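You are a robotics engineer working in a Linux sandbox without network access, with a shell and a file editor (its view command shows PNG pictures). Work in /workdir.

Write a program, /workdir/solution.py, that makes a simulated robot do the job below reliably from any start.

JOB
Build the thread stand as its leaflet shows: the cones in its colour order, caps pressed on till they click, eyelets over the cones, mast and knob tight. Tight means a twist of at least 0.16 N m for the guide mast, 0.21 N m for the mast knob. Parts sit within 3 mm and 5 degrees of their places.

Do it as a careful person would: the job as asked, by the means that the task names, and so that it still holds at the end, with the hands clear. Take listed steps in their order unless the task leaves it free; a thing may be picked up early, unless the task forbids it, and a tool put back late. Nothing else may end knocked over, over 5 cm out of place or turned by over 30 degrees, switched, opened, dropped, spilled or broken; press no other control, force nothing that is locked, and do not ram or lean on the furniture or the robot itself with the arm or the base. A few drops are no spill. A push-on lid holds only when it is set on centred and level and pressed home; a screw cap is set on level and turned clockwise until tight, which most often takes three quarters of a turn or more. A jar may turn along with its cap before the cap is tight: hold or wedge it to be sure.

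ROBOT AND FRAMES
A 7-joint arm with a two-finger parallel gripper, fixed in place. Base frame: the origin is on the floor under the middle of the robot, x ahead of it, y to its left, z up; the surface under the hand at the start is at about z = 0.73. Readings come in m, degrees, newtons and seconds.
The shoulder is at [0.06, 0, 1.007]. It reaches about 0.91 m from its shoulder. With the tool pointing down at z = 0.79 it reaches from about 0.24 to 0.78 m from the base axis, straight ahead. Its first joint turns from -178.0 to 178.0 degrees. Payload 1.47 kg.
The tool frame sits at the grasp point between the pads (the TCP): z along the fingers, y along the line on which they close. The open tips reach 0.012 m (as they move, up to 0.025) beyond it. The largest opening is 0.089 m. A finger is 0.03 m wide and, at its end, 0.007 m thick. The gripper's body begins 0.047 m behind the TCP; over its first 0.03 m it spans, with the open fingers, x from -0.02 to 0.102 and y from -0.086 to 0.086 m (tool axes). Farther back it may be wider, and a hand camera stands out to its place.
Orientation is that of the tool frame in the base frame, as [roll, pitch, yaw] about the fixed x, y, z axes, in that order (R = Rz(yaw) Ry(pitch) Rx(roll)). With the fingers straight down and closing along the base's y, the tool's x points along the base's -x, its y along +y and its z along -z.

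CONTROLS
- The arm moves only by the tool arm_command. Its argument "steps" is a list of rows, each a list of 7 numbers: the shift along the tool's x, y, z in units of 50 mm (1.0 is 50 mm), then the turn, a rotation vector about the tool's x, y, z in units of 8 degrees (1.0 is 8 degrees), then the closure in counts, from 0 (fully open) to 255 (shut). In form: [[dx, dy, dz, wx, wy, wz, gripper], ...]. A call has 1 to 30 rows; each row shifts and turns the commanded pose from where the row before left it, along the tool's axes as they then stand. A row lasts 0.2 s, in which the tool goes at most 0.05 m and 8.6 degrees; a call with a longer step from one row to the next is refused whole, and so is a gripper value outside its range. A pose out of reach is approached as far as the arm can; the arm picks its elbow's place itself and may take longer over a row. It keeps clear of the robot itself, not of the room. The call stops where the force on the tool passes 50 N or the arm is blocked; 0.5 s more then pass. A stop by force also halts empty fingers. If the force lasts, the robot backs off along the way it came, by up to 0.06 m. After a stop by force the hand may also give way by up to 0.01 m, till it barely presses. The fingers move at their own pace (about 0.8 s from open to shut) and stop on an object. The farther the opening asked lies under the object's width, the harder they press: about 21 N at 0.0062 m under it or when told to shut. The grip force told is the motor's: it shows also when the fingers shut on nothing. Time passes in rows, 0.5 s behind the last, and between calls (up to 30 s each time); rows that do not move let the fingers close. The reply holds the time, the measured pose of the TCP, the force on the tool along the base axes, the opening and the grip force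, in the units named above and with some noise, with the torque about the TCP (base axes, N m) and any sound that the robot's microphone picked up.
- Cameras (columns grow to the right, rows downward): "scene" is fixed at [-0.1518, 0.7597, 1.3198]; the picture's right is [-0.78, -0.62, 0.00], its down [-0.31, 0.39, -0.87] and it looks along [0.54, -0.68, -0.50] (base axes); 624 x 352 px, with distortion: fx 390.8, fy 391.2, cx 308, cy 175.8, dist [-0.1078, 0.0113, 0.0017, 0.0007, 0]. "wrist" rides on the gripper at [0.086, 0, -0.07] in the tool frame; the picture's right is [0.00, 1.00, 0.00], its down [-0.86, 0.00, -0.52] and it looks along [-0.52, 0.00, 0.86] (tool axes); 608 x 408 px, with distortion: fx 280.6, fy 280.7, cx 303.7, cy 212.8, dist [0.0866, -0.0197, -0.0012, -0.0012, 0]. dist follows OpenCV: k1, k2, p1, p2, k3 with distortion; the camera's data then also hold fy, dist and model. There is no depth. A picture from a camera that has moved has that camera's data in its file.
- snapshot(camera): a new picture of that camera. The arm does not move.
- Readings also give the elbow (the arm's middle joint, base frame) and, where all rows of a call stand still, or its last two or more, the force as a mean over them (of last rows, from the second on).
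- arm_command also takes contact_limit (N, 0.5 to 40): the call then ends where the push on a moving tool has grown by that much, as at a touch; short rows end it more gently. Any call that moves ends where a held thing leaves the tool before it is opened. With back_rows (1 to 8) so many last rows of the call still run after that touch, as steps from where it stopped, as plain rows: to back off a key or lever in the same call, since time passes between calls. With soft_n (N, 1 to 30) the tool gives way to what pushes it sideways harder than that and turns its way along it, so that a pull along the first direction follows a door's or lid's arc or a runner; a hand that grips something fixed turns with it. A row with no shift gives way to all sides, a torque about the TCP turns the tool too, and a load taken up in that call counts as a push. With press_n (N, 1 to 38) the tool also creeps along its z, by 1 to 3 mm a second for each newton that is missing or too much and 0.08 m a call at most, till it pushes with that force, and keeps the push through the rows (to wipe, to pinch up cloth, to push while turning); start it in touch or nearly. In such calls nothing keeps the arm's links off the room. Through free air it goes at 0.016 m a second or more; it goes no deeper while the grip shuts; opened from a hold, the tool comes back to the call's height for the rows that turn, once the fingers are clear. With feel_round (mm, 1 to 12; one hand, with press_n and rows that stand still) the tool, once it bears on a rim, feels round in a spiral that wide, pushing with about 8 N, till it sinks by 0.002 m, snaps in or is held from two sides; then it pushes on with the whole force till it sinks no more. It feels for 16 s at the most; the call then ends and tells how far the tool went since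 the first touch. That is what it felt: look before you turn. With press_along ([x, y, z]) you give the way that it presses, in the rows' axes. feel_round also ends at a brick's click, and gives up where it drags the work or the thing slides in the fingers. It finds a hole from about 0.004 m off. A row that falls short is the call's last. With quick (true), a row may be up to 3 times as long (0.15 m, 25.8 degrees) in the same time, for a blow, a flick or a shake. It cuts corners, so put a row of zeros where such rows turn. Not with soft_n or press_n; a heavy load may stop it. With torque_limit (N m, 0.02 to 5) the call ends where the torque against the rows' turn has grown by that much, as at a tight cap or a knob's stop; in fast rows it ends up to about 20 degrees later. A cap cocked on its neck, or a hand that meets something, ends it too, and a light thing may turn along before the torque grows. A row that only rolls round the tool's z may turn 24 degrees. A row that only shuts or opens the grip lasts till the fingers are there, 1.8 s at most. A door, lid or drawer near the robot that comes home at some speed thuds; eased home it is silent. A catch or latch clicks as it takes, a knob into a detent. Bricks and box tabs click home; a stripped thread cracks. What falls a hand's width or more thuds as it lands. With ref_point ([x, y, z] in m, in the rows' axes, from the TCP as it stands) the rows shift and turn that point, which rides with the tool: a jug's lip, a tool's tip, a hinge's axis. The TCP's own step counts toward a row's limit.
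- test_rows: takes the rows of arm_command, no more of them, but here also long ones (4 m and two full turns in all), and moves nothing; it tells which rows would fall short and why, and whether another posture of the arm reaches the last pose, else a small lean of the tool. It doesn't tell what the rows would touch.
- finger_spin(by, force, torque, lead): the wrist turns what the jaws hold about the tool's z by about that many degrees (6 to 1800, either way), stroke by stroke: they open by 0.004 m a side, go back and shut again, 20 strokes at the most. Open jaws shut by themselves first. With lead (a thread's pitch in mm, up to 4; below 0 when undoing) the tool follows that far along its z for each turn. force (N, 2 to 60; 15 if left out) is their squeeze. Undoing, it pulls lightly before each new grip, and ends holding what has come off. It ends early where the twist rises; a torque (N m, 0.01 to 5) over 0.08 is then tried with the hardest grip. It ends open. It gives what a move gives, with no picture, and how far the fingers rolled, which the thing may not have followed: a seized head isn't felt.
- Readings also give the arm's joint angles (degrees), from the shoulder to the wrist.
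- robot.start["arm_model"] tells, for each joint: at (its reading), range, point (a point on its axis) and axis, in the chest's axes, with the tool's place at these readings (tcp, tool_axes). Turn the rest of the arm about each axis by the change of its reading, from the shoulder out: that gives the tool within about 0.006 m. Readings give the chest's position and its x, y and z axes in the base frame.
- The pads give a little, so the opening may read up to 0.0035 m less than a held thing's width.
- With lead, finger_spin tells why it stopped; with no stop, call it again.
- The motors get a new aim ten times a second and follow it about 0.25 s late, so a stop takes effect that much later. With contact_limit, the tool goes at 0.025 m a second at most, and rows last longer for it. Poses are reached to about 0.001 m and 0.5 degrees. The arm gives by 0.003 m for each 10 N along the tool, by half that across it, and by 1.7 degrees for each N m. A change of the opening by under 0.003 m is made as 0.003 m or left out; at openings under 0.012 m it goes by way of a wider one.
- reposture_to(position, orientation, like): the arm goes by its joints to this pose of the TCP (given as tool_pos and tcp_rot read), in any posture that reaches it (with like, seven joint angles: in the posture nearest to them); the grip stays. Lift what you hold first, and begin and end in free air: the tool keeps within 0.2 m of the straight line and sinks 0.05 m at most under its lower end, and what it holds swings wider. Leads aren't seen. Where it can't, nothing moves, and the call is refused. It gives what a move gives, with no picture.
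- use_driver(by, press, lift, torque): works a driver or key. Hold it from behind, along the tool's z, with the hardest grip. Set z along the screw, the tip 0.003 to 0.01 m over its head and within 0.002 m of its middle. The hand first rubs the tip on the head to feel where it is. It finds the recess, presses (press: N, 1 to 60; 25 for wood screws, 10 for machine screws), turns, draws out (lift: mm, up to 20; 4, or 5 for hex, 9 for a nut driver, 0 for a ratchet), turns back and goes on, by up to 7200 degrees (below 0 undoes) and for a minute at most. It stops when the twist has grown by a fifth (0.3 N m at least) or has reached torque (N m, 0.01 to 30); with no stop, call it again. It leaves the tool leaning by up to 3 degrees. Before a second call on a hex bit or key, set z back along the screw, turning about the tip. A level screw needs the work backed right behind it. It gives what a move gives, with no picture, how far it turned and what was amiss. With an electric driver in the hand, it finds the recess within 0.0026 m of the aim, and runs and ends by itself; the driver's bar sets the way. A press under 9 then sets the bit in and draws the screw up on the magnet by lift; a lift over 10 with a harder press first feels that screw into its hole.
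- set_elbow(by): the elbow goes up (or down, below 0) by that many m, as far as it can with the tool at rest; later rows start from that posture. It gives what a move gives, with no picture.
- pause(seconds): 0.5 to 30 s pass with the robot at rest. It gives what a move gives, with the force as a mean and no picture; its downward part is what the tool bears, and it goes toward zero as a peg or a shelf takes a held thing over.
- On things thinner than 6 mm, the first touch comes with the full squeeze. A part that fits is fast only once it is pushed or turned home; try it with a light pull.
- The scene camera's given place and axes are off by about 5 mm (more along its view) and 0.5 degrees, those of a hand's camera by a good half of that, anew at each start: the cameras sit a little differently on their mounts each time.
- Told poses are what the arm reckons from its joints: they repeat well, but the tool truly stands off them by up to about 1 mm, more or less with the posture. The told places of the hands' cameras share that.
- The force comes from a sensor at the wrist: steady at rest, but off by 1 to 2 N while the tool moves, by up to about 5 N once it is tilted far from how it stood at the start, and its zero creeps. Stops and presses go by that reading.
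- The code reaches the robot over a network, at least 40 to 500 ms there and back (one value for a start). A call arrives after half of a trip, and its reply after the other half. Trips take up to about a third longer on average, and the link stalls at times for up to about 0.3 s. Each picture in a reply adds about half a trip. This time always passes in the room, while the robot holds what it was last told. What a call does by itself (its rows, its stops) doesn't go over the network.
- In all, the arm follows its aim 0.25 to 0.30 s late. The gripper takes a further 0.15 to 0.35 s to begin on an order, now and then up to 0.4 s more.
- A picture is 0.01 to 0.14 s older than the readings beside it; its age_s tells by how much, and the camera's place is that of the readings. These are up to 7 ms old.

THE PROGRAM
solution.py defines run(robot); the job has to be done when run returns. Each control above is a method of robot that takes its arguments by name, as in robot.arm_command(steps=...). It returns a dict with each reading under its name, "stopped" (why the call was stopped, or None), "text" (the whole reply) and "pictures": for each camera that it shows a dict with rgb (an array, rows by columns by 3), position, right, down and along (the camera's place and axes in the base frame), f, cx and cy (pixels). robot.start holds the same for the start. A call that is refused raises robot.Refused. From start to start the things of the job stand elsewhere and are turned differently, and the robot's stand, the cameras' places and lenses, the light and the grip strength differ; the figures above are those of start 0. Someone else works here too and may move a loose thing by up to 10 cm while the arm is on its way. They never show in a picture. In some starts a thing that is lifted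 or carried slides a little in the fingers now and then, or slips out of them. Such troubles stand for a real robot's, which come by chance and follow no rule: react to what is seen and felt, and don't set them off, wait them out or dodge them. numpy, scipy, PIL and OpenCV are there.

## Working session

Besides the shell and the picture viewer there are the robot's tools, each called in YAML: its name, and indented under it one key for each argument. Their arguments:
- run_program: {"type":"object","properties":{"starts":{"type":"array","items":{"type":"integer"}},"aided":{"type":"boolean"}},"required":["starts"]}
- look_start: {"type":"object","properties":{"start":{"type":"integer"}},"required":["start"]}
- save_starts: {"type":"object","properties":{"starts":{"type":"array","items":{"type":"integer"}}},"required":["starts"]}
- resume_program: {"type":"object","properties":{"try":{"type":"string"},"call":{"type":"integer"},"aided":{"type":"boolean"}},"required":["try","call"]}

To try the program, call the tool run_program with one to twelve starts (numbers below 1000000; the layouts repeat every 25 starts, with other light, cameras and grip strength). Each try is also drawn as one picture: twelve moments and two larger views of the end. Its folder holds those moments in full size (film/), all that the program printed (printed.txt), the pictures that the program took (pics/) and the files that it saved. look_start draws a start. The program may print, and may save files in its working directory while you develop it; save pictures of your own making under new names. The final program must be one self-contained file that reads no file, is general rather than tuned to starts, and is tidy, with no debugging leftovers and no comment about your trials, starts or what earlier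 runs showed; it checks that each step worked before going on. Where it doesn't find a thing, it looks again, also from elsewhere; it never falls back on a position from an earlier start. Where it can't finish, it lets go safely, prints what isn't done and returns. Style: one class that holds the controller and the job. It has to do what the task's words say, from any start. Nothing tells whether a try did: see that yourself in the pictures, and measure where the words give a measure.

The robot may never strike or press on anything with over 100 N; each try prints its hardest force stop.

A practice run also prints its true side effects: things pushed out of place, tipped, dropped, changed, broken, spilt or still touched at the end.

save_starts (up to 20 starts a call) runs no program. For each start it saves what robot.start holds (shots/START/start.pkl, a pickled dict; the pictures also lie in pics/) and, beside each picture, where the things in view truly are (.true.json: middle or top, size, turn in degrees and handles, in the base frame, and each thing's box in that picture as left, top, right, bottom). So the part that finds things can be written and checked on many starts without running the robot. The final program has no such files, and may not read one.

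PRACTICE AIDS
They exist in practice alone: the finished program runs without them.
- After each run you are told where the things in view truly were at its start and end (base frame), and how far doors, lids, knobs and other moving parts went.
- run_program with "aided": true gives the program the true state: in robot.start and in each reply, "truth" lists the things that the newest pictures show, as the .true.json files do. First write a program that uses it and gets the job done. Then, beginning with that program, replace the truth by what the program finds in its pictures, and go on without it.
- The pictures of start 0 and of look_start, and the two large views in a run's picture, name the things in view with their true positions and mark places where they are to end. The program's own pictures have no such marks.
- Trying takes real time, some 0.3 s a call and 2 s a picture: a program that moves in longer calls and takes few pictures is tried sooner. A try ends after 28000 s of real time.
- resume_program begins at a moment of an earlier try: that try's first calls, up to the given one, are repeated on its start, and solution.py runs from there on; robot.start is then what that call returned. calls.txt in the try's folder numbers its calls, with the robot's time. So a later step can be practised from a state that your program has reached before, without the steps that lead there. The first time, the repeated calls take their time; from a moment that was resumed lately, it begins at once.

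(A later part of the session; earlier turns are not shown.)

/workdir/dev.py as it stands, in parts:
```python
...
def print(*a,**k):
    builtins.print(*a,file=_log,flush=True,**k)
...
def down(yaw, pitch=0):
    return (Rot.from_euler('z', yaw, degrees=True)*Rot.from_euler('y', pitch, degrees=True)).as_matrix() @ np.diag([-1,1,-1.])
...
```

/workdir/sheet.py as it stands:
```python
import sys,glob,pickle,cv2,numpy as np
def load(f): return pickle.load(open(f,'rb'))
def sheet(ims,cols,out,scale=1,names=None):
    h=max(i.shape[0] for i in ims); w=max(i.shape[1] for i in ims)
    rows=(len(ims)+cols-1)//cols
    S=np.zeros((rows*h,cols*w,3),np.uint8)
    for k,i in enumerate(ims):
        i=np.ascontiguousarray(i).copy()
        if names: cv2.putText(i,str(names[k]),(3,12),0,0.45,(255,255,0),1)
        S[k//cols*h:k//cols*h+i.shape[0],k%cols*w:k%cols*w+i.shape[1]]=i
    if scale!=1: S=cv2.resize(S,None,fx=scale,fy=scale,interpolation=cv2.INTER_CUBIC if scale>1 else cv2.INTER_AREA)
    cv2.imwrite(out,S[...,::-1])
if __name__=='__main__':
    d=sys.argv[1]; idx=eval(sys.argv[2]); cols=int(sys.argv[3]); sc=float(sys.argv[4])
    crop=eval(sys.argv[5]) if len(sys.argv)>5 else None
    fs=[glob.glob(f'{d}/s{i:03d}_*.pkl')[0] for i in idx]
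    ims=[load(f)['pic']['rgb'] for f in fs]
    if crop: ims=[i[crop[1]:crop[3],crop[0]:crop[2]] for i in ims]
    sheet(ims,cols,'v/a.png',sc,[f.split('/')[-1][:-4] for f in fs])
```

View /workdir/v/b.png

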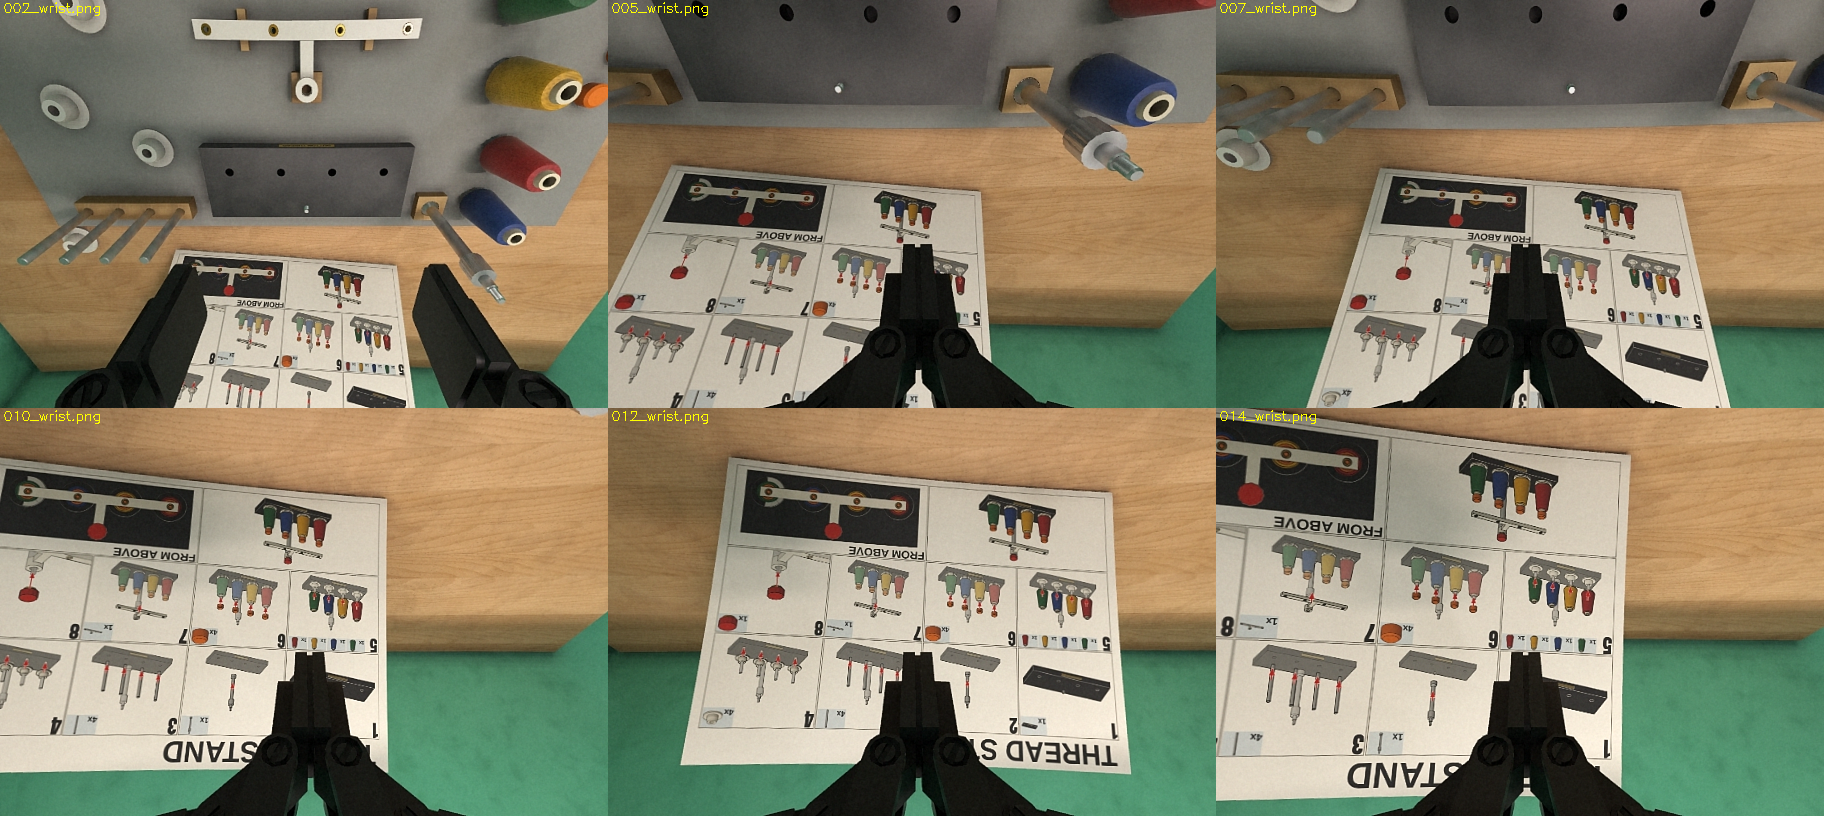

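```bash
mkdir -p /workdir/src && cd /workdir && cat > src/a_head.py <<'E'
"""Builds the thread stand as its leaflet shows.

Lengths are in mm, angles in degrees and forces in N. A pose is a pair (position, rotation matrix).
Parts are found by matching the outlines of their known shapes to pictures of the wrist camera.
"""
from itertools import permutations
from types import SimpleNamespace as Record

import cv2
import numpy as np
from scipy.spatial.transform import Rotation

UP = np.array([0.0, 0.0, 1.0])
TOOL_DOWN = np.diag([-1.0, 1.0, -1.0])

TABLE_Z = 730.0
MAT_THICKNESS = 9.0
BASE_THICKNESS = 26.0
HOLES = [np.array([0.0, y, 0.0]) for y in (114, 38, -38, -114)]
STUD = np.array([60.0, 0.0, 0.0])
STUD_HEIGHT = 11.0
COLOURS = ('red', 'yellow', 'blue', 'green')

# Hue of each paint as (log R/G, log G/B), and how far a pixel may lie off it.
HUES = {'red': (1.0, 0.0, 0.7), 'yellow': (0.25, 1.05, 0.6), 'blue': (-0.45, -0.65, 0.65),
        'green': (-0.6, 0.3, 0.55), 'orange': (0.62, 0.8, 0.5), 'grey': (0.0, 0.0, 0.45)}

# What an edge looks like: the paint ends there, a dark hole lies inside it, or anything changes.
PAINT, HOLE, ANY = range(3)


# ---------------------------------------------------------------- geometry

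def unit(v):
    return v / np.maximum(np.linalg.norm(v, axis=-1, keepdims=True), 1e-9)


def turned(vector):
    """Rotation matrix (or matrices) of a rotation vector in degrees."""
    return Rotation.from_rotvec(vector, degrees=True).as_matrix()


def angle_between(a, b):
    return np.degrees(np.arccos(np.clip(np.sum(unit(a) * unit(b), -1), -1, 1)))


def heading(v):
    return np.degrees(np.arctan2(v[..., 1], v[..., 0]))


def compose(a, b):
    return a[0] + a[1] @ b[0], a[1] @ b[1]


def inverse(a):
    return -a[1].T @ a[0], a[1].T


def placed(pose, points):
    return pose[0] + np.asarray(points, float) @ pose[1].T


def box_points(low, high, step):
    """Points on the surface of a box."""
    axes = [np.linspace(a, b, int(np.ceil(abs(b - a) / step)) + 1) for a, b in zip(low, high)]
    grid = np.stack(np.meshgrid(*axes), -1).reshape(-1, 3)
    return grid[((grid == low) | (grid == high)).any(1)]


# ---------------------------------------------------------------- shapes

def ring(centre, radius, face=1, kind=HOLE, weight=2.0, count=16):
    """Edge marks (point, tangent, outward, facing, length, kind) round a circle that faces up or down."""
    t = np.arange(count) * 2 * np.pi / count
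    out = np.c_[np.cos(t), np.sin(t), 0 * t]
    rest = np.tile([0, 0, face, weight * 2 * np.pi * radius / count, kind], (count, 1))
    return np.c_[centre + radius * out, np.cross(UP, out), out, rest]


def border(corners, kind, count, weight=1.0):
    """Edge marks along a flat polygon whose corners run counter-clockwise."""
    corners = np.array(corners, float)
    face = unit(np.cross(corners[1] - corners[0], corners[2] - corners[1]))
    marks = []
    for a, b in zip(corners, np.roll(corners, -1, 0)):
        rest = np.r_[unit(b - a), np.cross(unit(b - a), face), face, weight * np.linalg.norm(b - a) / count, kind]
        marks += [np.r_[a + (b - a) * (k + 0.5) / count, rest] for k in range(count)]
    return np.array(marks)


def lathe_samples(profile):
    """Places where a turned body can show its outline, as rows of z, radius, angle (or the side, on a
    wall), is-wall, length, and the normals (radial, axial) of the faces below and above."""
    rows = []
    line = np.array([(profile[0][0], 0), *profile, (profile[-1][0], 0)], float)
    along = np.diff(line, axis=0)
    normals = unit(along * [1, -1])
    for (z, r), below, above, (dz, dr) in zip(line[1:-1], normals, normals[1:], along[1:]):
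        if below[0] * above[1] - below[1] * above[0] > 0.15:
            count = 2 * int(np.clip(r, 6, 14))
            rows += [(z, r, (k + 0.5) * 2 * np.pi / count, 0, 2 * np.pi * r / count, *below, *above)
                     for k in range(count)]
        count = int(np.sqrt(dz) + 0.3) if dz > 4 else 0
        rows += [(z + dz * (k + 0.5) / count, r + dr * (k + 0.5) / count, side, 1, dz / count, *above, *above)
                 for k in range(count) for side in (-1, 1)]
    return np.array(rows)


def lathe_points(profile, step):
    points = []
    line = np.array([(profile[0][0], 0), *profile, (profile[-1][0], 0)], float)
    for a, b in zip(line, line[1:]):
        for z, r in np.linspace(a, b, int(np.linalg.norm(b - a) / step) + 2):
            t = np.linspace(0, 2 * np.pi, int(2 * np.pi * r / step) + 3)[1:]
            points.append(np.c_[r * np.cos(t), r * np.sin(t), z + 0 * t])
    return np.vstack(points)


def make_shape(paint, profile=None, marks=(), boxes=(), solid=None, **facts):
    """A rigid thing: a turned body about its z axis, further edge marks, and boxes that take up room."""
    solid = solid or profile
    dense, sparse = (np.vstack([lathe_points(solid, step) if solid else np.zeros((0, 3))] +
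                               [box_points(low, high, step) for low, high in boxes]) for step in (1.5, 6))
    length = solid[-1][0] if solid else 0.0
    return Record(paint=paint, profile=profile, samples=lathe_samples(profile) if profile else None,
                  marks=np.vstack([np.zeros((0, 14)), *marks]), dense=dense, sparse=sparse, length=length,
                  middle=UP * length / 2, **facts)


def cone_shape(colour):
    return make_shape(colour, [(6, 27), (93, 19.5), (96, 16.5)], [ring(UP * 104, 6.8), ring(UP * 0, 17, -1, weight=0.5)],
                      solid=[(0, 22), (6, 27), (93, 19.5), (96, 16), (96, 11), (104, 11)])


SHAPES = {
    'mast': make_shape('steel', [(0, 13), (14, 13), (21, 8), (144, 8), (144, 13), (172, 13), (172, 5.9), (190, 5.9),
                                 (190, 4), (206, 4)]),
    'pin': make_shape('steel', [(0, 6), (142, 6)]),
    'seat': make_shape('white', [(0, 28), (3, 28), (3, 17), (24, 13)], [ring(UP * 24, 6.5), ring(UP * 0, 6.5, -1)]),
    'cap': make_shape('orange', [(0, 14), (15, 14), (18, 12)], [ring(UP * 0, 6, -1)]),
    'knob': make_shape('red', [(0, 15), (14, 15), (17, 12)], [ring(UP * 0, 4, -1)]),
    'guide': make_shape('white', [(0, 14), (20, 14)],
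                        [ring(UP * 20, 6.3), *(ring(hole + [-60, 0, 13], 5, weight=1, count=12) for hole in HOLES),
                         border([(-69, -128, 13), (-51, -128, 13), (-51, 128, 13), (-69, 128, 13)], PAINT, 8, 0.2)],
                        [((-69, -128, 1), (-51, 128, 13)), ((-51, -8, 1), (-12, 8, 13))]),
    **{colour: cone_shape(colour) for colour in COLOURS}}
BASE = make_shape('grey', marks=[ring(hole, 6.1, count=24) for hole in HOLES] +
                  [ring(STUD + UP * STUD_HEIGHT, 3.6, kind=ANY, weight=1)])
E
cat > src/b_vision.py <<'E'


# ---------------------------------------------------------------- the hand

def fingertip(opening):
    """How far the fingers reach beyond the TCP."""
    return float(np.interp(opening, [28, 54, 70, 89], [23.5, 21.5, 17.5, 11.5]))


def finger_boxes(opening):
    tip, y = fingertip(opening), opening / 2
    knee = [np.interp(opening, [0, 28, 55, 89], v) for v in ([52, 65, 76, 88], [-40, -48, -55, -71])]
    boxes = [((-16, y, tip - 41), (16, y + 7, tip)), ((-10, y + 7, tip - 41), (10, y + 14, tip - 9)),
             ((-15, y, tip - 60), (15, y + 17, tip - 41))]
    for a, b in np.linspace((y + 17, tip - 43), knee, 5)[1:]:
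        boxes.append(((-7, a - 12, b - 14), (7, a, b + 2)))
    return [(np.multiply(low, (1, side, 1)), np.multiply(high, (1, side, 1)))
            for low, high in boxes for side in (-1, 1)]


HAND_BODY = np.vstack([box_points(*box) for box in (
    ((-25, -53, -70), (25, 53, -47), 8), ((-31, -53, -110), (31, 53, -70), 10), ((-38, -53, -170), (40, 53, -110), 12),
    ((74, -14, -101), (109, 14, -66), 8), ((36, -6, -125), (76, 6, -100), 10), ((-59, -20, -123), (-34, 20, -83), 10),
    ((-50, -50, -220), (50, 50, -170), 16), ((-70, -70, -310), (70, 70, -220), 22))])


def hand_points(opening):
    return np.vstack([HAND_BODY] + [box_points(low, high, 8) for low, high in finger_boxes(opening)])


# ---------------------------------------------------------------- pictures

def make_view(picture, tool, opening, mount):
    """A picture without its distortion, with the camera's pose and the pixels that the fingers leave free."""
    f, centre = picture['f'], np.array([picture['cx'], picture['cy']])
    lens = np.array([[f, 0, centre[0]], [0, picture.get('fy', f), centre[1]], [0, 0, 1]])
    ideal = np.array([[f, 0, centre[0]], [0, f, centre[1]], [0, 0, 1]])
    size = picture['rgb'].shape[1::-1]
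    maps = cv2.initUndistortRectifyMap(lens, np.array(picture.get('dist', np.zeros(5)), float), None, ideal, size,
                                       cv2.CV_32FC1)
    rgb = cv2.remap(picture['rgb'].astype(np.float32), *maps, cv2.INTER_CUBIC, borderMode=cv2.BORDER_REPLICATE)
    axes = Rotation.from_matrix(np.array([picture['right'], picture['down'], picture['along']]).T).as_matrix()
    view = Record(rgb=rgb.clip(0, 255), f=f, centre=centre, told=(np.array(picture['position']) * 1000, axes),
                  tool=tool, layers={})
    remount(view, mount)
    view.free = ((maps[0] > 1) & (maps[0] < size[0] - 2) & (maps[1] > 1) & (maps[1] < size[1] - 2)).astype(np.uint8)
    for low, high in finger_boxes(opening):
        corners = project(view, placed(tool, box_points(low, high, 1000)))
        cv2.fillConvexPoly(view.free, cv2.convexHull(corners.astype(np.int32)), 0)
    view.free = cv2.erode(view.free, np.ones((5, 5), np.uint8), borderValue=0)
    return view


def remount(view, mount):
    view.eye, view.axes = compose(view.told, mount)


def project(view, points):
    q = (points - view.eye) @ view.axes
    return q[..., :2] / np.maximum(q[..., 2:], 1.0) * view.f + view.centre


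def on_level(view, pixels, z):
    """Where the rays through these pixels meet the height z."""
    rays = np.c_[(pixels - view.centre) / view.f, np.ones(len(pixels))] @ view.axes.T
    return view.eye + rays * ((z - view.eye[2]) / np.minimum(rays[:, 2:], -1e-3))


def sample(image, pixels, how=cv2.INTER_LINEAR):
    flat = np.clip(pixels, -9, 4000).astype(np.float32).reshape(-1, 2)
    rows = np.resize(flat, (len(flat) // 256 + 1, 256, 2))
    values = cv2.remap(image, rows, None, how).reshape(-1, *image.shape[2:])
    return values[:len(flat)].reshape(pixels.shape[:-1] + image.shape[2:])


def likeness(logs, paint):
    """How much log colours look like a paint: 1 inside a part and 0 round it, give or take."""
    if paint in ('white', 'steel'):
        return logs.min(-1) / 0.25
    rg, gb, reach = HUES[paint]
    off = np.hypot(logs[..., 0] - logs[..., 1] - rg, logs[..., 1] - logs[..., 2] - gb)
    return np.clip(2 - 2 * off / reach, 0, 1)


def layer(view, paint):
    """The picture's log colours and its likeness to a paint, as four channels."""
    if paint not in view.layers:
        logs = np.log(cv2.GaussianBlur(view.rgb, (0, 0), 0.6) + 10)
        view.layers = {paint: np.dstack([logs, likeness(logs, paint)]).astype(np.float32)}
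    return view.layers[paint]


def contour(shape, positions, rotations, eye):
    """The edges of a shape in many poses as seen from eye: points, outward normals across the line of
    sight, the length that each stands for (0 where hidden) and their kinds."""
    eye = np.einsum('nji,nj->ni', rotations, eye - positions)[:, None]
    marks = shape.marks
    sight = unit(eye - marks[:, :3])
    across = np.cross(marks[:, 3:6], sight)
    points = np.broadcast_to(marks[:, :3], sight.shape)
    normals = unit(across) * np.sign(np.sum(across * marks[:, 6:9], -1, keepdims=True))
    facing = np.sum(sight * marks[:, 9:12], -1)
    lengths = marks[:, 12] * np.linalg.norm(across, axis=-1) * np.clip(facing * 5 - 0.5, 0, 1)
    kinds = marks[:, 13]
    if shape.profile:
        z, r, angle, wall, length, r0, z0, r1, z1 = shape.samples.T
        reach, rise = np.hypot(eye[..., 0], eye[..., 1]) + 1e-6, eye[..., 2] - z
        graze = (r - rise * z1 / np.maximum(r1, 1e-6)) / reach
        angle = np.where(wall > 0, angle * np.arccos(np.clip(graze, -1, 1)), angle)
        out, side = reach * np.cos(angle) - r, reach * np.sin(angle)
        seen = np.where(wall > 0, np.abs(graze) < 1, (r0 * out + z0 * rise) * (r1 * out + z1 * rise) < 0)
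        for level, radius in shape.profile:
            t = (level - z) / np.where(np.abs(rise) < 1e-6, 1e-6, rise)
            seen &= (r + t * out) ** 2 + (t * side) ** 2 > (radius - 0.2) ** 2
        flat = np.hypot(out, rise) + 1e-6
        sign = np.sign(rise * (r0 + r1) - out * (z0 + z1)) / flat
        shown = np.where(wall > 0, np.abs(side), flat) / np.hypot(flat, side)
        angle = angle + np.arctan2(eye[..., 1], eye[..., 0])
        cos, sin = np.cos(angle), np.sin(angle)
        points = np.hstack([points, np.stack([r * cos, r * sin, z + 0 * cos], -1)])
        normals = np.hstack([normals, np.stack([rise * cos, rise * sin, -out], -1) * sign[..., None]])
        lengths = np.hstack([lengths, length * shown * seen])
        kinds = np.r_[kinds, np.full(len(z), ANY if shape.paint == 'steel' else PAINT)]
    back = rotations.transpose(0, 2, 1)
    return points @ back + positions[:, None], normals @ back, lengths, kinds.astype(int)


def contrast(inner, outer, kinds):
    """How well the step between two samples of a layer fits each kind of edge, from -1 to 1."""
    step = inner - outer
    ways = [step[..., 3], -step[..., :3].mean(-1) / 0.4, np.linalg.norm(step[..., :3], axis=-1) / 0.25]
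    return np.clip(np.choose(kinds, ways), -1, 1)


def match(shape, positions, rotations, views, gap=1.5):
    """For each pose, how much edge the pictures bear out (less what they lack), and how much is in view."""
    support, total = np.zeros(len(positions)), np.zeros(len(positions))
    for view in views:
        rows = np.nonzero(np.abs(project(view, positions + rotations @ shape.middle) - view.centre).max(1) <
                          view.centre[0] + (100 if shape.profile else 1e9))[0]
        for part in np.array_split(rows, len(rows) // 2000 + 1) if len(rows) else ():
            points, normals, lengths, kinds = contour(shape, positions[part], rotations[part], view.eye)
            pose, mark = np.nonzero(lengths)
            points, normals = points[pose, mark], normals[pose, mark]
            shift = normals * ((points - view.eye) @ view.axes[:, 2:] * gap / view.f)
            inner, outer = project(view, points - shift), project(view, points + shift)
            weight = lengths[pose, mark] * sample(view.free, outer, cv2.INTER_NEAREST)
            image = layer(view, shape.paint)
            fit = contrast(sample(image, inner), sample(image, outer), kinds[mark])
            support[part] += np.bincount(pose, weight * (fit - 0.35), len(part))
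            total[part] += np.bincount(pose, weight, len(part))
    return support, total


def quality(shape, pose, views):
    """The share of the edges in view that the pictures show, about 0.9 at the true pose."""
    support, total = match(shape, pose[0][None], pose[1][None], views)
    return float(support[0] / total[0] + 0.35) if total[0] > 20 else 0.0


def climb(shape, pose, views, spread, frame=np.eye(3), rounds=6, count=160):
    """Random search round a pose. The spread gives shifts and turns about the axes of frame."""
    random = np.random.default_rng(0)
    middles, rotations = placed(pose, shape.middle)[None], pose[1][None]
    for k in range(rounds):
        steps = random.normal(size=(count, 6)) * spread * 0.62 ** k
        steps[0] = 0
        parents = np.arange(count) % len(middles)
        middles = middles[parents] + steps[:, :3] @ frame.T
        rotations = turned(steps[:, 3:] @ frame.T) @ rotations[parents]
        support, _ = match(shape, middles - rotations @ shape.middle, rotations, views, max(1.5, 3.0 - 0.5 * k))
        best = np.argsort(-support)[:5]
        middles, rotations = middles[best], rotations[best]
    return (middles[0] - rotations[0] @ shape.middle, rotations[0]), support[best[0]]


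def measure_edges(shape, pose, view, reach, masked):
    """Finds each edge to a fraction of a pixel: points, normals (pixels per mm), offsets (pixels), weights."""
    points, normals, lengths, kinds = contour(shape, pose[0][None], pose[1][None], view.eye)
    pixels = project(view, points[0])
    keep = (lengths[0] > 0) & (np.abs(pixels - view.centre) < view.centre - 8).all(1)
    if masked:
        keep &= sample(view.free, pixels, cv2.INTER_NEAREST) > 0
    points, normals, lengths, kinds, pixels = points[0, keep], normals[0, keep], lengths[0, keep], kinds[keep], pixels[keep]
    if not keep.any():
        return points, normals, lengths, lengths
    scale = view.f / ((points - view.eye) @ view.axes[:, 2])
    tangents = unit(np.cross(normals, points - view.eye))
    offsets = np.arange(-reach - 0.75, reach + 0.76, 0.25)
    steps = (offsets[:, None, None, None] * normals + np.array([-1.0, 0, 1])[:, None, None] * tangents) / scale[:, None]
    colours = sample(view.rgb, project(view, points + steps), cv2.INTER_CUBIC).mean(1).clip(0)
    logs = np.log(colours + 10)
    tones = np.dstack([logs, likeness(logs, shape.paint)])
    slope = np.linalg.norm(colours[4:] - colours[:-4], axis=-1)
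    offsets = offsets[2:-2]
    merit = slope * (0.3 + 0.7 * (contrast(tones[:-4], tones[4:], kinds) > 0)) / (1 + (offsets[:, None] / reach) ** 2)
    peaks = (slope[1:-1] >= slope[2:]) & (slope[1:-1] > slope[:-2])
    k, n = (merit[1:-1] * peaks).argmax(0) + 1, np.arange(len(points))
    a, b, c = slope[k - 1, n], slope[k, n], slope[k + 1, n]
    found = offsets[k] + 0.125 * np.clip((a - c) / np.minimum(a - 2 * b + c, -1e-6), -2, 2)
    weights = peaks[k - 1, n] * np.clip(b / 15, 0, 1) ** 2 * np.clip(lengths * scale / 4, 0, 1)
    return points, normals * scale[:, None], found, weights


def refine(shape, pose, views, slack, frame=np.eye(3), prior=None, mount=None, masked=True, reaches=(3, 2, 1.5, 1.5)):
    """Least-squares fit of a pose to the edges in the pictures. The slack tells how far it may lie off the
    prior, in shifts and turns about the axes of frame. Given the camera's mount, it fits that as well."""
    prior = prior or pose
    slack = np.r_[slack, 0.15, [4.0] * 3 + [0.5] * 3 if mount else [1e-4] * 6]
    swell = 0.0
    for reach in reaches:
        middle, rows, misses, weights = placed(pose, shape.middle), [], [], []
        for view in views:
            points, normals, found, weight = measure_edges(shape, pose, view, reach, masked)
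            rows.append(np.c_[normals @ frame, np.radians(np.cross(points - middle, normals) @ frame),
                              np.ones(len(points)), -normals @ view.axes,
                              -np.radians(np.cross(points - view.eye, normals) @ view.axes)])
            misses.append(found - swell)
            weights.append(weight)
        rows, misses, weights = np.vstack(rows), np.concatenate(misses), np.concatenate(weights)
        off = np.r_[(middle - placed(prior, shape.middle)) @ frame,
                    Rotation.from_matrix(pose[1] @ prior[1].T).as_rotvec(degrees=True) @ frame, swell,
                    np.r_[mount[0], Rotation.from_matrix(mount[1]).as_rotvec(degrees=True)] if mount else np.zeros(6)]
        step = np.zeros(13)
        for width in (reach, reach / 2, reach / 3, reach / 4):
            trust = rows.T * weights / (1 + ((misses - rows @ step) / width) ** 2) / 0.7 ** 2
            step = np.linalg.solve(trust @ rows + np.diag(slack ** -2), trust @ misses - off / slack ** 2)
        rotation = turned(frame @ step[3:6]) @ pose[1]
        pose = middle + frame @ step[:3] - rotation @ shape.middle, rotation
        swell += step[6]
        if mount:
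            mount = compose(mount, (step[7:10], turned(step[10:])))
            for view in views:
                remount(view, mount)
    return (pose, mount) if mount else pose


def dark_dots(view, z, diameter):
    """Pixels of the round dark spots of this size at the height z."""
    logs = np.log(cv2.GaussianBlur(view.rgb.mean(2), (0, 0), 0.8) + 10)
    around = cv2.morphologyEx(logs, cv2.MORPH_CLOSE, np.ones((41, 41), np.uint8))
    count, labels, stats, pixels = cv2.connectedComponentsWithStats(((around - logs > 0.6) * view.free).astype(np.uint8))
    dots = []
    for k in range(1, count):
        if stats[k, 4] > 8:
            left, top, width, height = stats[k, :4]
            outline = on_level(view, np.argwhere(labels[top:top + height, left:left + width] == k)[:, ::-1] + [left, top], z)
            sizes = 4 * np.sqrt(np.linalg.eigvalsh(np.cov(outline[:, :2].T)).clip(0))
            if np.all(np.abs(sizes / diameter - 1) < 0.35):
                dots.append(pixels[k])
    return np.reshape(dots, (-1, 2))
E
cat > tv.py <<'E'
import pickle,glob,sys,time,os,types
import numpy as np,cv2
np.set_printoptions(precision=2,suppress=True,linewidth=170)
for f in sorted(glob.glob('/workdir/src/*.py')): exec(compile(open(f).read(),f,'exec'))
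from sheet import sheet
I0=(np.zeros(3),np.eye(3))
def load(d,mount=I0):
    V=[]
    for f in sorted(glob.glob(d+'/s[0-9]*.pkl')):
        x=pickle.load(open(f,'rb')); r=x['r']
        if x['pic']['rgb'].shape[1]==624 and x['pic']['rgb'].shape[0]==352: continue
        tool=(np.array(r['tool_pos'])*1000,Rotation.from_euler('xyz',r['tcp_rot'],degrees=True).as_matrix())
        v=make_view(x['pic'],tool,r['opening']*1000,mount); v.name=f.split('/')[-1][:-4]; v.truth=x['truth']; V.append(v)
    return V
def draw(v,items,sc=2,crop=None):
    im=cv2.resize(v.rgb.astype(np.uint8),None,fx=sc,fy=sc,interpolation=cv2.INTER_CUBIC)
    for sh,p in items:
        P,N,L,K=contour(sh,p[0][None],p[1][None],v.eye)
        for u,l,k in zip(project(v,P[0]),L[0],K):
            if l>0 and np.abs(u).max()<2000: cv2.circle(im,tuple(np.round((u+0.5)*sc-0.5).astype(int).tolist()),1 if sc>1 else 0,[(0,255,0),(255,0,255),(0,255,255)][k],-1)
    if crop is not None:
        c,r=crop; u=((project(v,c)+0.5)*sc).astype(int); im=cv2.copyMakeBorder(im,r,r,r,r,0); u=np.clip(u,0,np.array(im.shape[1::-1])-2*r); im=im[u[1]:u[1]+2*r,u[0]:u[0]+2*r]
    return im
def truebase(truth):
    g=[t for t in truth if t['name']=='thread guide'][0]; R=turned(UP*(g['yaw']+90))
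    return np.r_[np.array(g['centre'][:2])*1000,765]+R@[139.5,0,0],R
def mv(m): return np.r_[m[0],Rotation.from_matrix(m[1]).as_rotvec(degrees=True)]
E
cat > t1.py <<'E'
from tv import *
M={}
for s in (5,8,11,12,17,18,20,22):
    V=load(f'runs/009_start{s}')[:11]
    b0=truebase(V[0].truth)
    print(s,[len(dark_dots(v,765,12.2)) for v in V])
    for sub in (range(11),range(6),[0,1,2,3,4,5,8,9],[0,1,2,3,4,5,7,10],[1,3,5,7,8,9]):
        W=[V[i] for i in sub]; t=time.time()
        for v in W: remount(v,I0)
        m=I0; b=b0
        b,m=refine(BASE,b,W,[20,20,2,.2,.2,5],mount=m,reaches=(8,6,4,3,2,1.5,1.5))
        print('  ',mv(m),mv(compose(inverse(b0),b)),'q %.2f'%quality(BASE,b,W),'%.1fs'%(time.time()-t))
        if len(W)==11: M[s]=m,b
pickle.dump(M,open('mounts.pk','wb'))
E
python3 t1.py
```

```text
5 [12, 11, 8, 13, 11, 8, 8, 5, 5, 7, 9]
   [ 1.14 -2.02 -3.31 -0.06  0.12  0.02] [ 0.61  0.95 -0.6  -0.01 -0.08  0.01] q 1.00 0.2s
   [ 1.46 -1.44 -2.98  0.04  0.09  0.01] [ 0.68  0.86 -1.05 -0.02 -0.03  0.03] q 1.00 0.1s
   [ 1.26 -2.1  -3.19 -0.06  0.11  0.01] [ 0.65  0.89 -0.74 -0.02 -0.04  0.01] q 1.00 0.1s
   [ 1.01 -2.15 -3.34 -0.08  0.13  0.03] [ 0.61  0.9  -0.66 -0.01 -0.07  0.01] q 1.00 0.1s
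   [ 1.14 -1.99 -3.31 -0.06  0.12  0.01] [ 0.58  0.95 -0.53 -0.01 -0.04  0.  ] q 1.00 0.1s
8 [6, 5, 8, 9, 9, 6, 8, 5, 5, 7, 8]
   [-1.34  0.1  -4.55 -0.06 -0.13  0.01] [ 0.59 -0.28  0.35  0.01 -0.12  0.  ] q 1.00 0.2s
   [-1.29  0.8  -3.2   0.1  -0.15  0.03] [ 0.95 -0.25 -0.77  0.02 -0.02  0.09] q 1.00 0.1s
   [-1.14 -0.25 -4.38 -0.11 -0.17  0.02] [ 0.76 -0.22  0.22  0.02 -0.05  0.  ] q 1.00 0.1s
   [-1.42 -0.02 -4.62 -0.11 -0.12  0.03] [ 0.46 -0.44  0.45  0.01 -0.07  0.03] q 1.00 0.1s
   [-1.75  0.19 -4.51 -0.02 -0.01 -0.14] [ 0.64 -0.36  0.17 -0.03 -0.06  0.15] q 1.00 0.1s
11 [12, 8, 8, 11, 10, 8, 10, 6, 6, 6, 10]
   [ 1.52  0.32 -6.27  0.05  0.2  -0.2 ] [-1.27  0.4  -0.84  0.01 -0.13 -0.02] q 1.00 0.2s
   [ 1.59  0.54 -6.6   0.06  0.18 -0.2 ] [-1.3   0.52 -0.56  0.04 -0.04 -0.05] q 1.00 0.1s
   [ 1.44  0.34 -6.53  0.03  0.19 -0.19] [-1.33  0.49 -0.51  0.06 -0.06 -0.04] q 1.00 0.1s
   [ 1.62  0.15 -6.2   0.02  0.18 -0.2 ] [-1.32  0.39 -1.   -0.01 -0.09 -0.03] q 1.00 0.1s
   [ 1.4   0.32 -6.22  0.05  0.22 -0.17] [-1.28  0.37 -0.82  0.02 -0.06 -0.05] q 1.00 0.1s
12 [9, 7, 8, 9, 10, 9, 8, 5, 6, 7, 9]
   [ 2.88 -0.86 -2.1  -0.08  0.18  0.13] [-0.58  0.39 -0.45 -0.01 -0.1   0.01] q 1.00 0.2s
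   [ 2.94  0.08 -2.06  0.05  0.18  0.14] [-0.67  0.27 -0.59 -0.06 -0.04  0.03] q 1.00 0.1s
   [ 2.73 -0.76 -2.31 -0.07  0.2   0.13] [-0.61  0.45 -0.25  0.02 -0.05  0.01] q 1.00 0.1s
   [ 3.14 -0.27 -2.46 -0.01  0.15  0.13] [-0.59  0.43 -0.13 -0.01 -0.08  0.  ] q 1.00 0.1s
   [ 2.88 -0.98 -1.9  -0.06  0.19  0.07] [-0.43  0.36 -0.7  -0.01 -0.06  0.04] q 1.00 0.1s
17 [10, 8, 9, 12, 10, 13, 7, 5, 6, 7, 12]
   [-0.82  0.84 -1.12 -0.55 -0.01  0.25] [-0.53  0.37 -1.16 -0.06 -0.08  0.01] q 1.00 0.2s
   [-0.39  1.85 -1.91 -0.46 -0.06  0.25] [-0.46  0.24 -0.24 -0.   -0.02  0.02] q 1.00 0.1s
   [-0.66  0.62 -0.8  -0.56 -0.03  0.25] [-0.39  0.32 -1.43 -0.03 -0.04 -0.  ] q 1.00 0.1s
   [-0.86  2.06 -2.15 -0.45 -0.01  0.26] [-0.6   0.25  0.   -0.05 -0.08 -0.02] q 1.00 0.1s
   [-1.01  0.63 -1.02 -0.59  0.03  0.21] [-0.51  0.41 -1.21 -0.07 -0.07  0.03] q 1.00 0.1s
18 [8, 5, 9, 10, 12, 8, 9, 4, 5, 7, 8]
   [-0.04  0.03 -5.01 -0.51  0.25  0.03] [ 0.81  0.16 -3.38  0.06 -0.1  -0.05] q 1.00 0.2s
   [-0.83  0.42 -6.03 -0.46  0.32  0.03] [ 1.17  0.61 -2.95 -0.05 -0.03 -0.01] q 1.00 0.1s
   [-0.07 -0.19 -4.91 -0.55  0.27  0.02] [ 0.82  0.06 -3.56  0.   -0.03 -0.04] q 1.00 0.1s
   [-0.04  1.03 -5.41 -0.37  0.26  0.  ] [ 1.07  0.38 -3.21  0.1  -0.07  0.03] q 1.00 0.1s
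   [ 0.43  0.4  -5.15 -0.46  0.13  0.08] [ 0.63  0.07 -2.97  0.1  -0.07 -0.14] q 1.00 0.1s
20 [12, 10, 8, 15, 11, 10, 14, 5, 5, 7, 8]
   [-1.66  0.02  0.41 -0.11  0.07 -0.07] [ 0.68  0.19  0.28  0.09 -0.05 -0.  ] q 1.00 0.2s
   [-1.05 -0.05  0.1  -0.1   0.01 -0.12] [ 0.83  0.08 -0.1   0.06 -0.01  0.02] q 1.00 0.1s
   [-1.67  0.04  1.   -0.06  0.09 -0.1 ] [ 0.76 -0.   -0.51  0.   -0.01  0.05] q 1.00 0.1s
   [-1.22  0.96 -0.57 -0.02  0.02 -0.12] [ 0.72  0.34  1.21  0.15 -0.03 -0.  ] q 1.00 0.1s
   [-1.6   0.11  0.51 -0.07  0.04  0.04] [ 0.73  0.29  0.31  0.09 -0.04 -0.06] q 1.00 0.1s
22 [10, 6, 10, 10, 10, 8, 6, 4, 5, 5, 7]
   [ 2.97 -1.49  8.04 -0.12 -0.12 -0.12] [-0.67 -0.31 -0.22 -0.04 -0.1  -0.04] q 1.00 0.2s
   [ 4.   -0.53  7.47 -0.03 -0.25 -0.15] [-0.68 -0.41  0.35  0.09 -0.02 -0.04] q 1.00 0.1s
   [ 3.07 -1.52  8.17 -0.12 -0.14 -0.12] [-0.63 -0.35 -0.26  0.03 -0.03 -0.04] q 1.00 0.1s
   [ 2.91 -1.38  7.74 -0.13 -0.12 -0.11] [-0.7  -0.41 -0.03 -0.04 -0.08 -0.06] q 1.00 0.1s
   [ 2.65 -1.43  8.02 -0.11 -0.03 -0.15] [-0.68 -0.32 -0.2  -0.09 -0.05  0.01] q 1.00 0.1s
```

```bash
cd /workdir && cat > t2.py <<'E'
from tv import *
V=load('runs/005_start0'); b0=truebase(V[0].truth) if V[0].truth else (np.array([497.5,50.4,765]),np.eye(3))
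b,m=refine(BASE,b0,[V[i] for i in (0,1,2,3,4,5,6,7,8,11,12)],[20,20,2,.2,.2,5],mount=I0,reaches=(8,6,4,3,2,1.5,1.5))
print(mv(m),mv(b))
M=pickle.load(open('mounts.pk','rb')); M[0]=m,b; pickle.dump(M,open('mounts.pk','wb'))
for v in V: remount(v,m)
E3=np.eye(3)
T=[('mast',(564.5,250,739),[9,10,11,12,13]),('yellow',(383,305,739),[14,15,16]),('cap',(403,414,739),[14,17,18]),('guide',(385.5,50,751),[19,20,21,22]),('seat',(416,-272,739),[23,24,25]),('pin',(565,-197,739),[26,27,28]),('knob',(366.4,-398.7,730),[23,29,30])]
ims=[]
for k,p,idx in T:
    W=[V[i] for i in idx]; sh=SHAPES[k]
    q=refine(sh,(np.array(p,float),E3),W,[3,3,3,3,3,3])
    print(k,mv(q)-np.r_[p,0,0,0],'q',[round(quality(sh,q,[w]),2) for w in W])
    for w in W[:3]:
        sc={'mast':2,'pin':2,'yellow':2,'guide':2}.get(k,4)
        ims.append(draw(w,[(sh,q)],sc,(placed(q,sh.middle),150)))
sheet(ims,6,'v/a.png')
E
python3 t2.py
```

```text
[-1.06 -1.04 -3.69 -0.27 -0.41  0.11] [497.36  50.39 764.64   0.02  -0.06   0.05]
mast [ 1.87  1.89  0.1   0.56 -0.51  0.  ] q [0.9, 0.93, 0.91, 0.89, 0.89]
yellow [-0.3   1.41  0.22  0.55  0.18 -0.  ] q [0.33, 0.33, 0.34]
cap [-0.41  0.36  0.84 -0.69 -0.19  0.  ] q [0.64, 0.64, 0.6]
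guide [ 0.3   0.3   0.1  -0.24 -0.99  0.11] q [0.91, 0.8, 0.92, 0.86]
seat [ 1.29 -0.51  0.56 -1.02 -0.2   0.  ] q [0.84, 0.81, 0.71]
pin [ 0.58 -0.07 -0.88 -0.16  0.15  0.  ] q [0.82, 0.83, 0.77]Traceback (most recent call last):
  File "/workdir/t2.py", line 11, in <module>
    W=[V[i] for i in idx]; sh=SHAPES[k]
       ~^^^
IndexError: list index out of range
```

View /workdir/v/a.png

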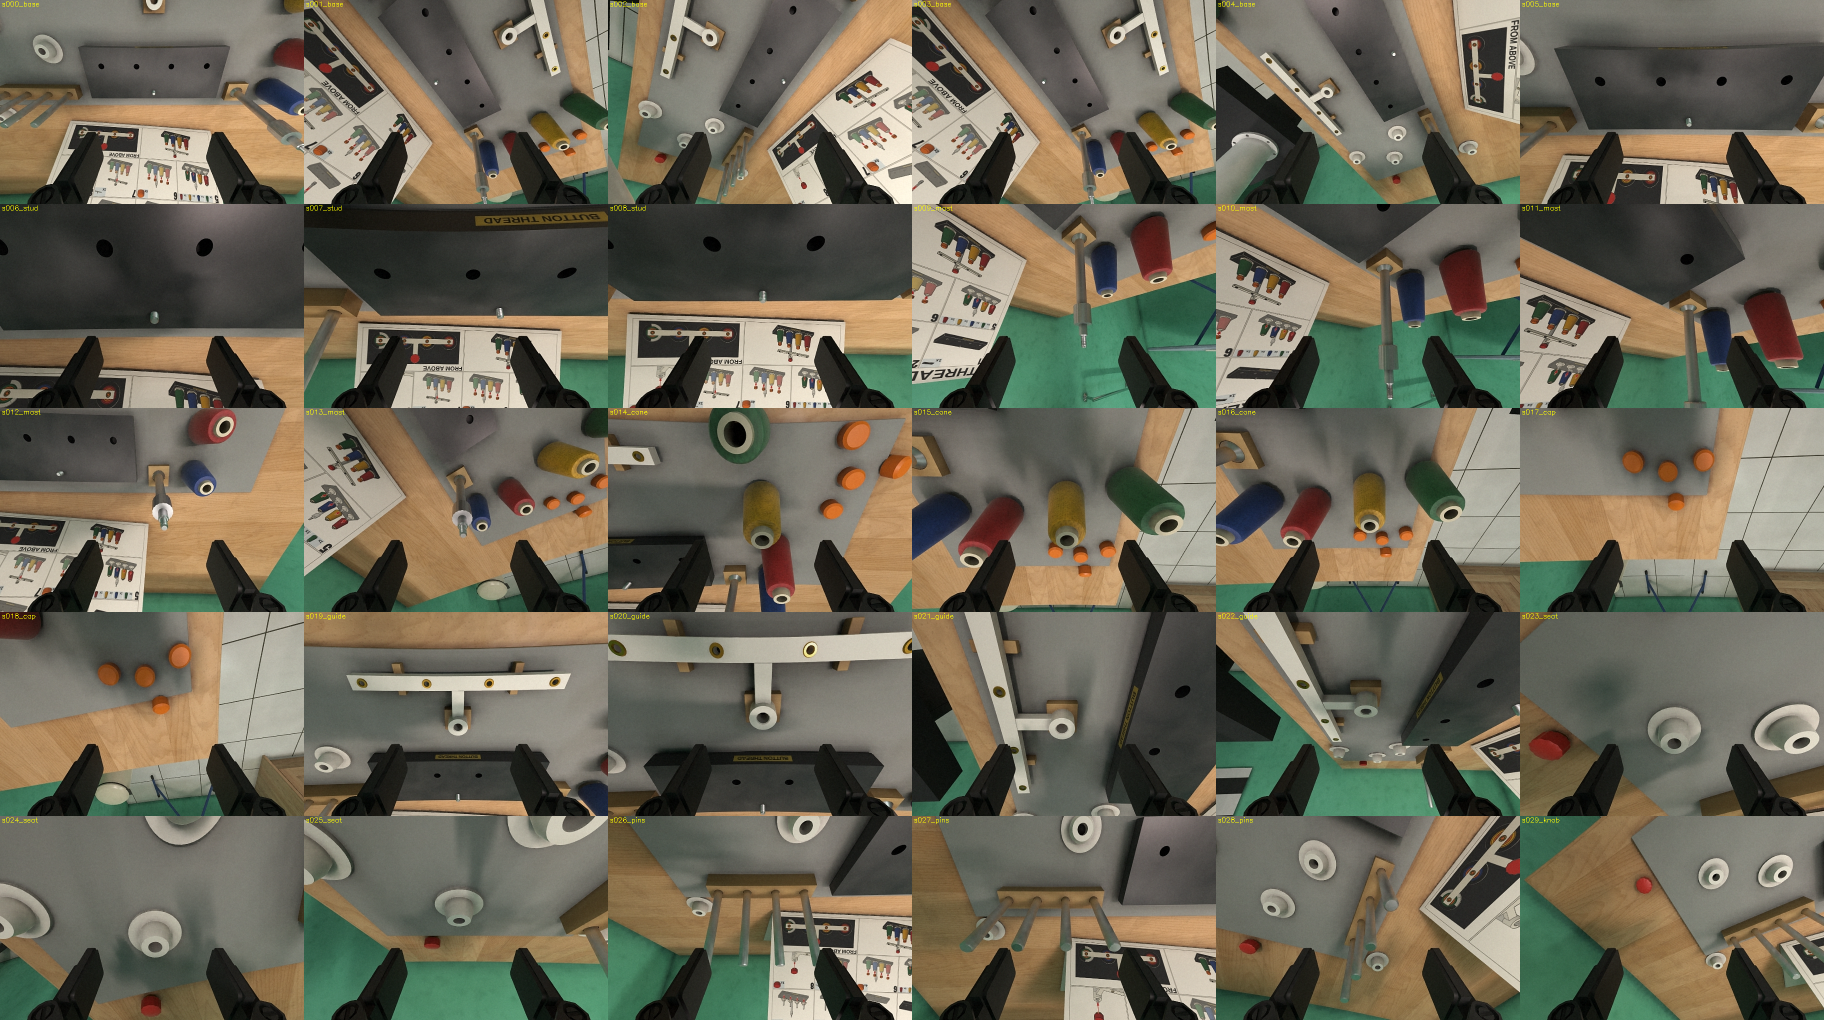

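```bash
cd /workdir && sed -i 's/\[23,29,30\]/[23,28,29]/' t2.py && python3 t2.py | tail -1 && cat > t3.py <<'E'
from tv import *
import collections
M=pickle.load(open('mounts.pk','rb'))
for s in M:
    V=load(f'runs/009_start{s}' if s else 'runs/005_start0',M[s][0]); b=M[s][1]
    acc=collections.defaultdict(list)
    T=V[0].truth or __import__('json').load(open(glob.glob('shots/0/pics/*scene.true.json')[0]))
    if isinstance(T,dict): T=T.get('things',list(T.values())[0])
    for v in V:
        pts=[('mat',placed(b,[[-70,y,-26] for y in (-100,-50,50,100)])),('wood',placed(b,[[x,y,-35] for x in(-100,0,100) for y in (-490,490)])),('base',placed(b,[[30,y,0] for y in (-100,-50,50,100)]))]
        for t in T:
            p=np.array(t['centre'])*1000; n=t['name'].split()[0] if 'cone'==t['name'][-4:] else t['name'].split()[-1]
            if n in COLOURS: w=unit((v.eye-p)*[1,1,0]); pts.append((n,p+w*23+UP*np.array([[-30],[0],[30]])))
            if n=='cap': pts.append((n,p[None]))
        for n,P in pts:
            uv=project(v,P); ok=sample(v.free,uv,0)>0
            acc[n]+=list(np.log(sample(v.rgb,uv)[ok]+10))
    def st(a):
        a=np.array(a); c=np.c_[a[:,0]-a[:,1],a[:,1]-a[:,2]]; m=np.median(c,0); return '%5.2f %5.2f ~%.2f'%(*m,np.percentile(np.linalg.norm(c-m,axis=1),70))
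    print('%2d'%s,' | '.join('%s %s'%(k[:3],st(acc[k])) for k in sorted(acc)))
E
python3 t3.py
```

```text
knob [ 0.25  0.87  4.87 -0.08  0.09  0.  ] q [0.68, 0.86, 0.91]
 5 bas -0.01 -0.02 ~0.04 | blu -0.19 -0.35 ~0.21 | cap  0.49  0.62 ~0.18 | gre -0.45  0.30 ~0.14 | mat -0.04  0.01 ~0.01 | red  0.72  0.02 ~0.15 | woo  0.15  0.33 ~0.05 | yel  0.24  0.94 ~0.26
 8 bas -0.02 -0.08 ~0.04 | blu -0.25 -0.46 ~0.29 | cap  0.50  0.51 ~0.21 | gre -0.44  0.20 ~0.18 | mat -0.05 -0.05 ~0.01 | red  0.85 -0.04 ~0.07 | woo  0.16  0.26 ~0.06 | yel  0.22  0.84 ~0.25
11 bas  0.01  0.01 ~0.05 | blu -0.14 -0.28 ~0.27 | cap  0.55  0.62 ~0.20 | gre -0.44  0.33 ~0.13 | mat -0.02  0.04 ~0.01 | red  0.76  0.06 ~0.19 | woo  0.19  0.35 ~0.04 | yel  0.26  0.94 ~0.23
12 bas  0.01  0.01 ~0.06 | blu -0.18 -0.34 ~0.27 | cap  0.57  0.69 ~0.13 | gre -0.40  0.33 ~0.17 | mat -0.00  0.03 ~0.01 | red  0.76  0.06 ~0.17 | woo  0.21  0.35 ~0.07 | yel  0.27  1.02 ~0.25
17 bas  0.03  0.05 ~0.05 | blu -0.14 -0.31 ~0.25 | cap  0.57  0.67 ~0.15 | gre -0.40  0.36 ~0.10 | mat  0.00  0.07 ~0.01 | red  0.73  0.08 ~0.12 | woo  0.21  0.38 ~0.07 | yel  0.28  0.99 ~0.27
18 bas -0.04 -0.02 ~0.06 | blu -0.34 -0.39 ~0.16 | cap  0.45  0.50 ~0.24 | gre -0.54  0.35 ~0.10 | mat -0.06 -0.00 ~0.01 | red  0.63  0.03 ~0.11 | woo  0.14  0.31 ~0.07 | yel  0.20  0.96 ~0.19
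20 bas  0.03  0.01 ~0.05 | blu -0.13 -0.32 ~0.23 | cap  0.52  0.61 ~0.26 | gre -0.35  0.32 ~0.12 | mat -0.01  0.02 ~0.02 | red  0.74  0.04 ~0.19 | woo  0.19  0.35 ~0.08 | yel  0.28  0.92 ~0.29
22 bas -0.04  0.00 ~0.05 | blu -0.24 -0.41 ~0.30 | cap  0.50  0.63 ~0.25 | gre -0.45  0.33 ~0.13 | mat -0.07  0.02 ~0.01 | red  0.61  0.03 ~0.17 | woo  0.14  0.33 ~0.05 | yel  0.20  0.83 ~0.26
 0 bas  0.01  0.05 ~0.04 | blu -0.20 -0.36 ~0.11 | cap  0.61  0.74 ~0.17 | gre -0.44  0.39 ~0.13 | mat  0.01  0.07 ~0.02 | red  0.82  0.10 ~0.13 | woo  0.23  0.36 ~0.06 | yel  0.22  1.04 ~0.17
```

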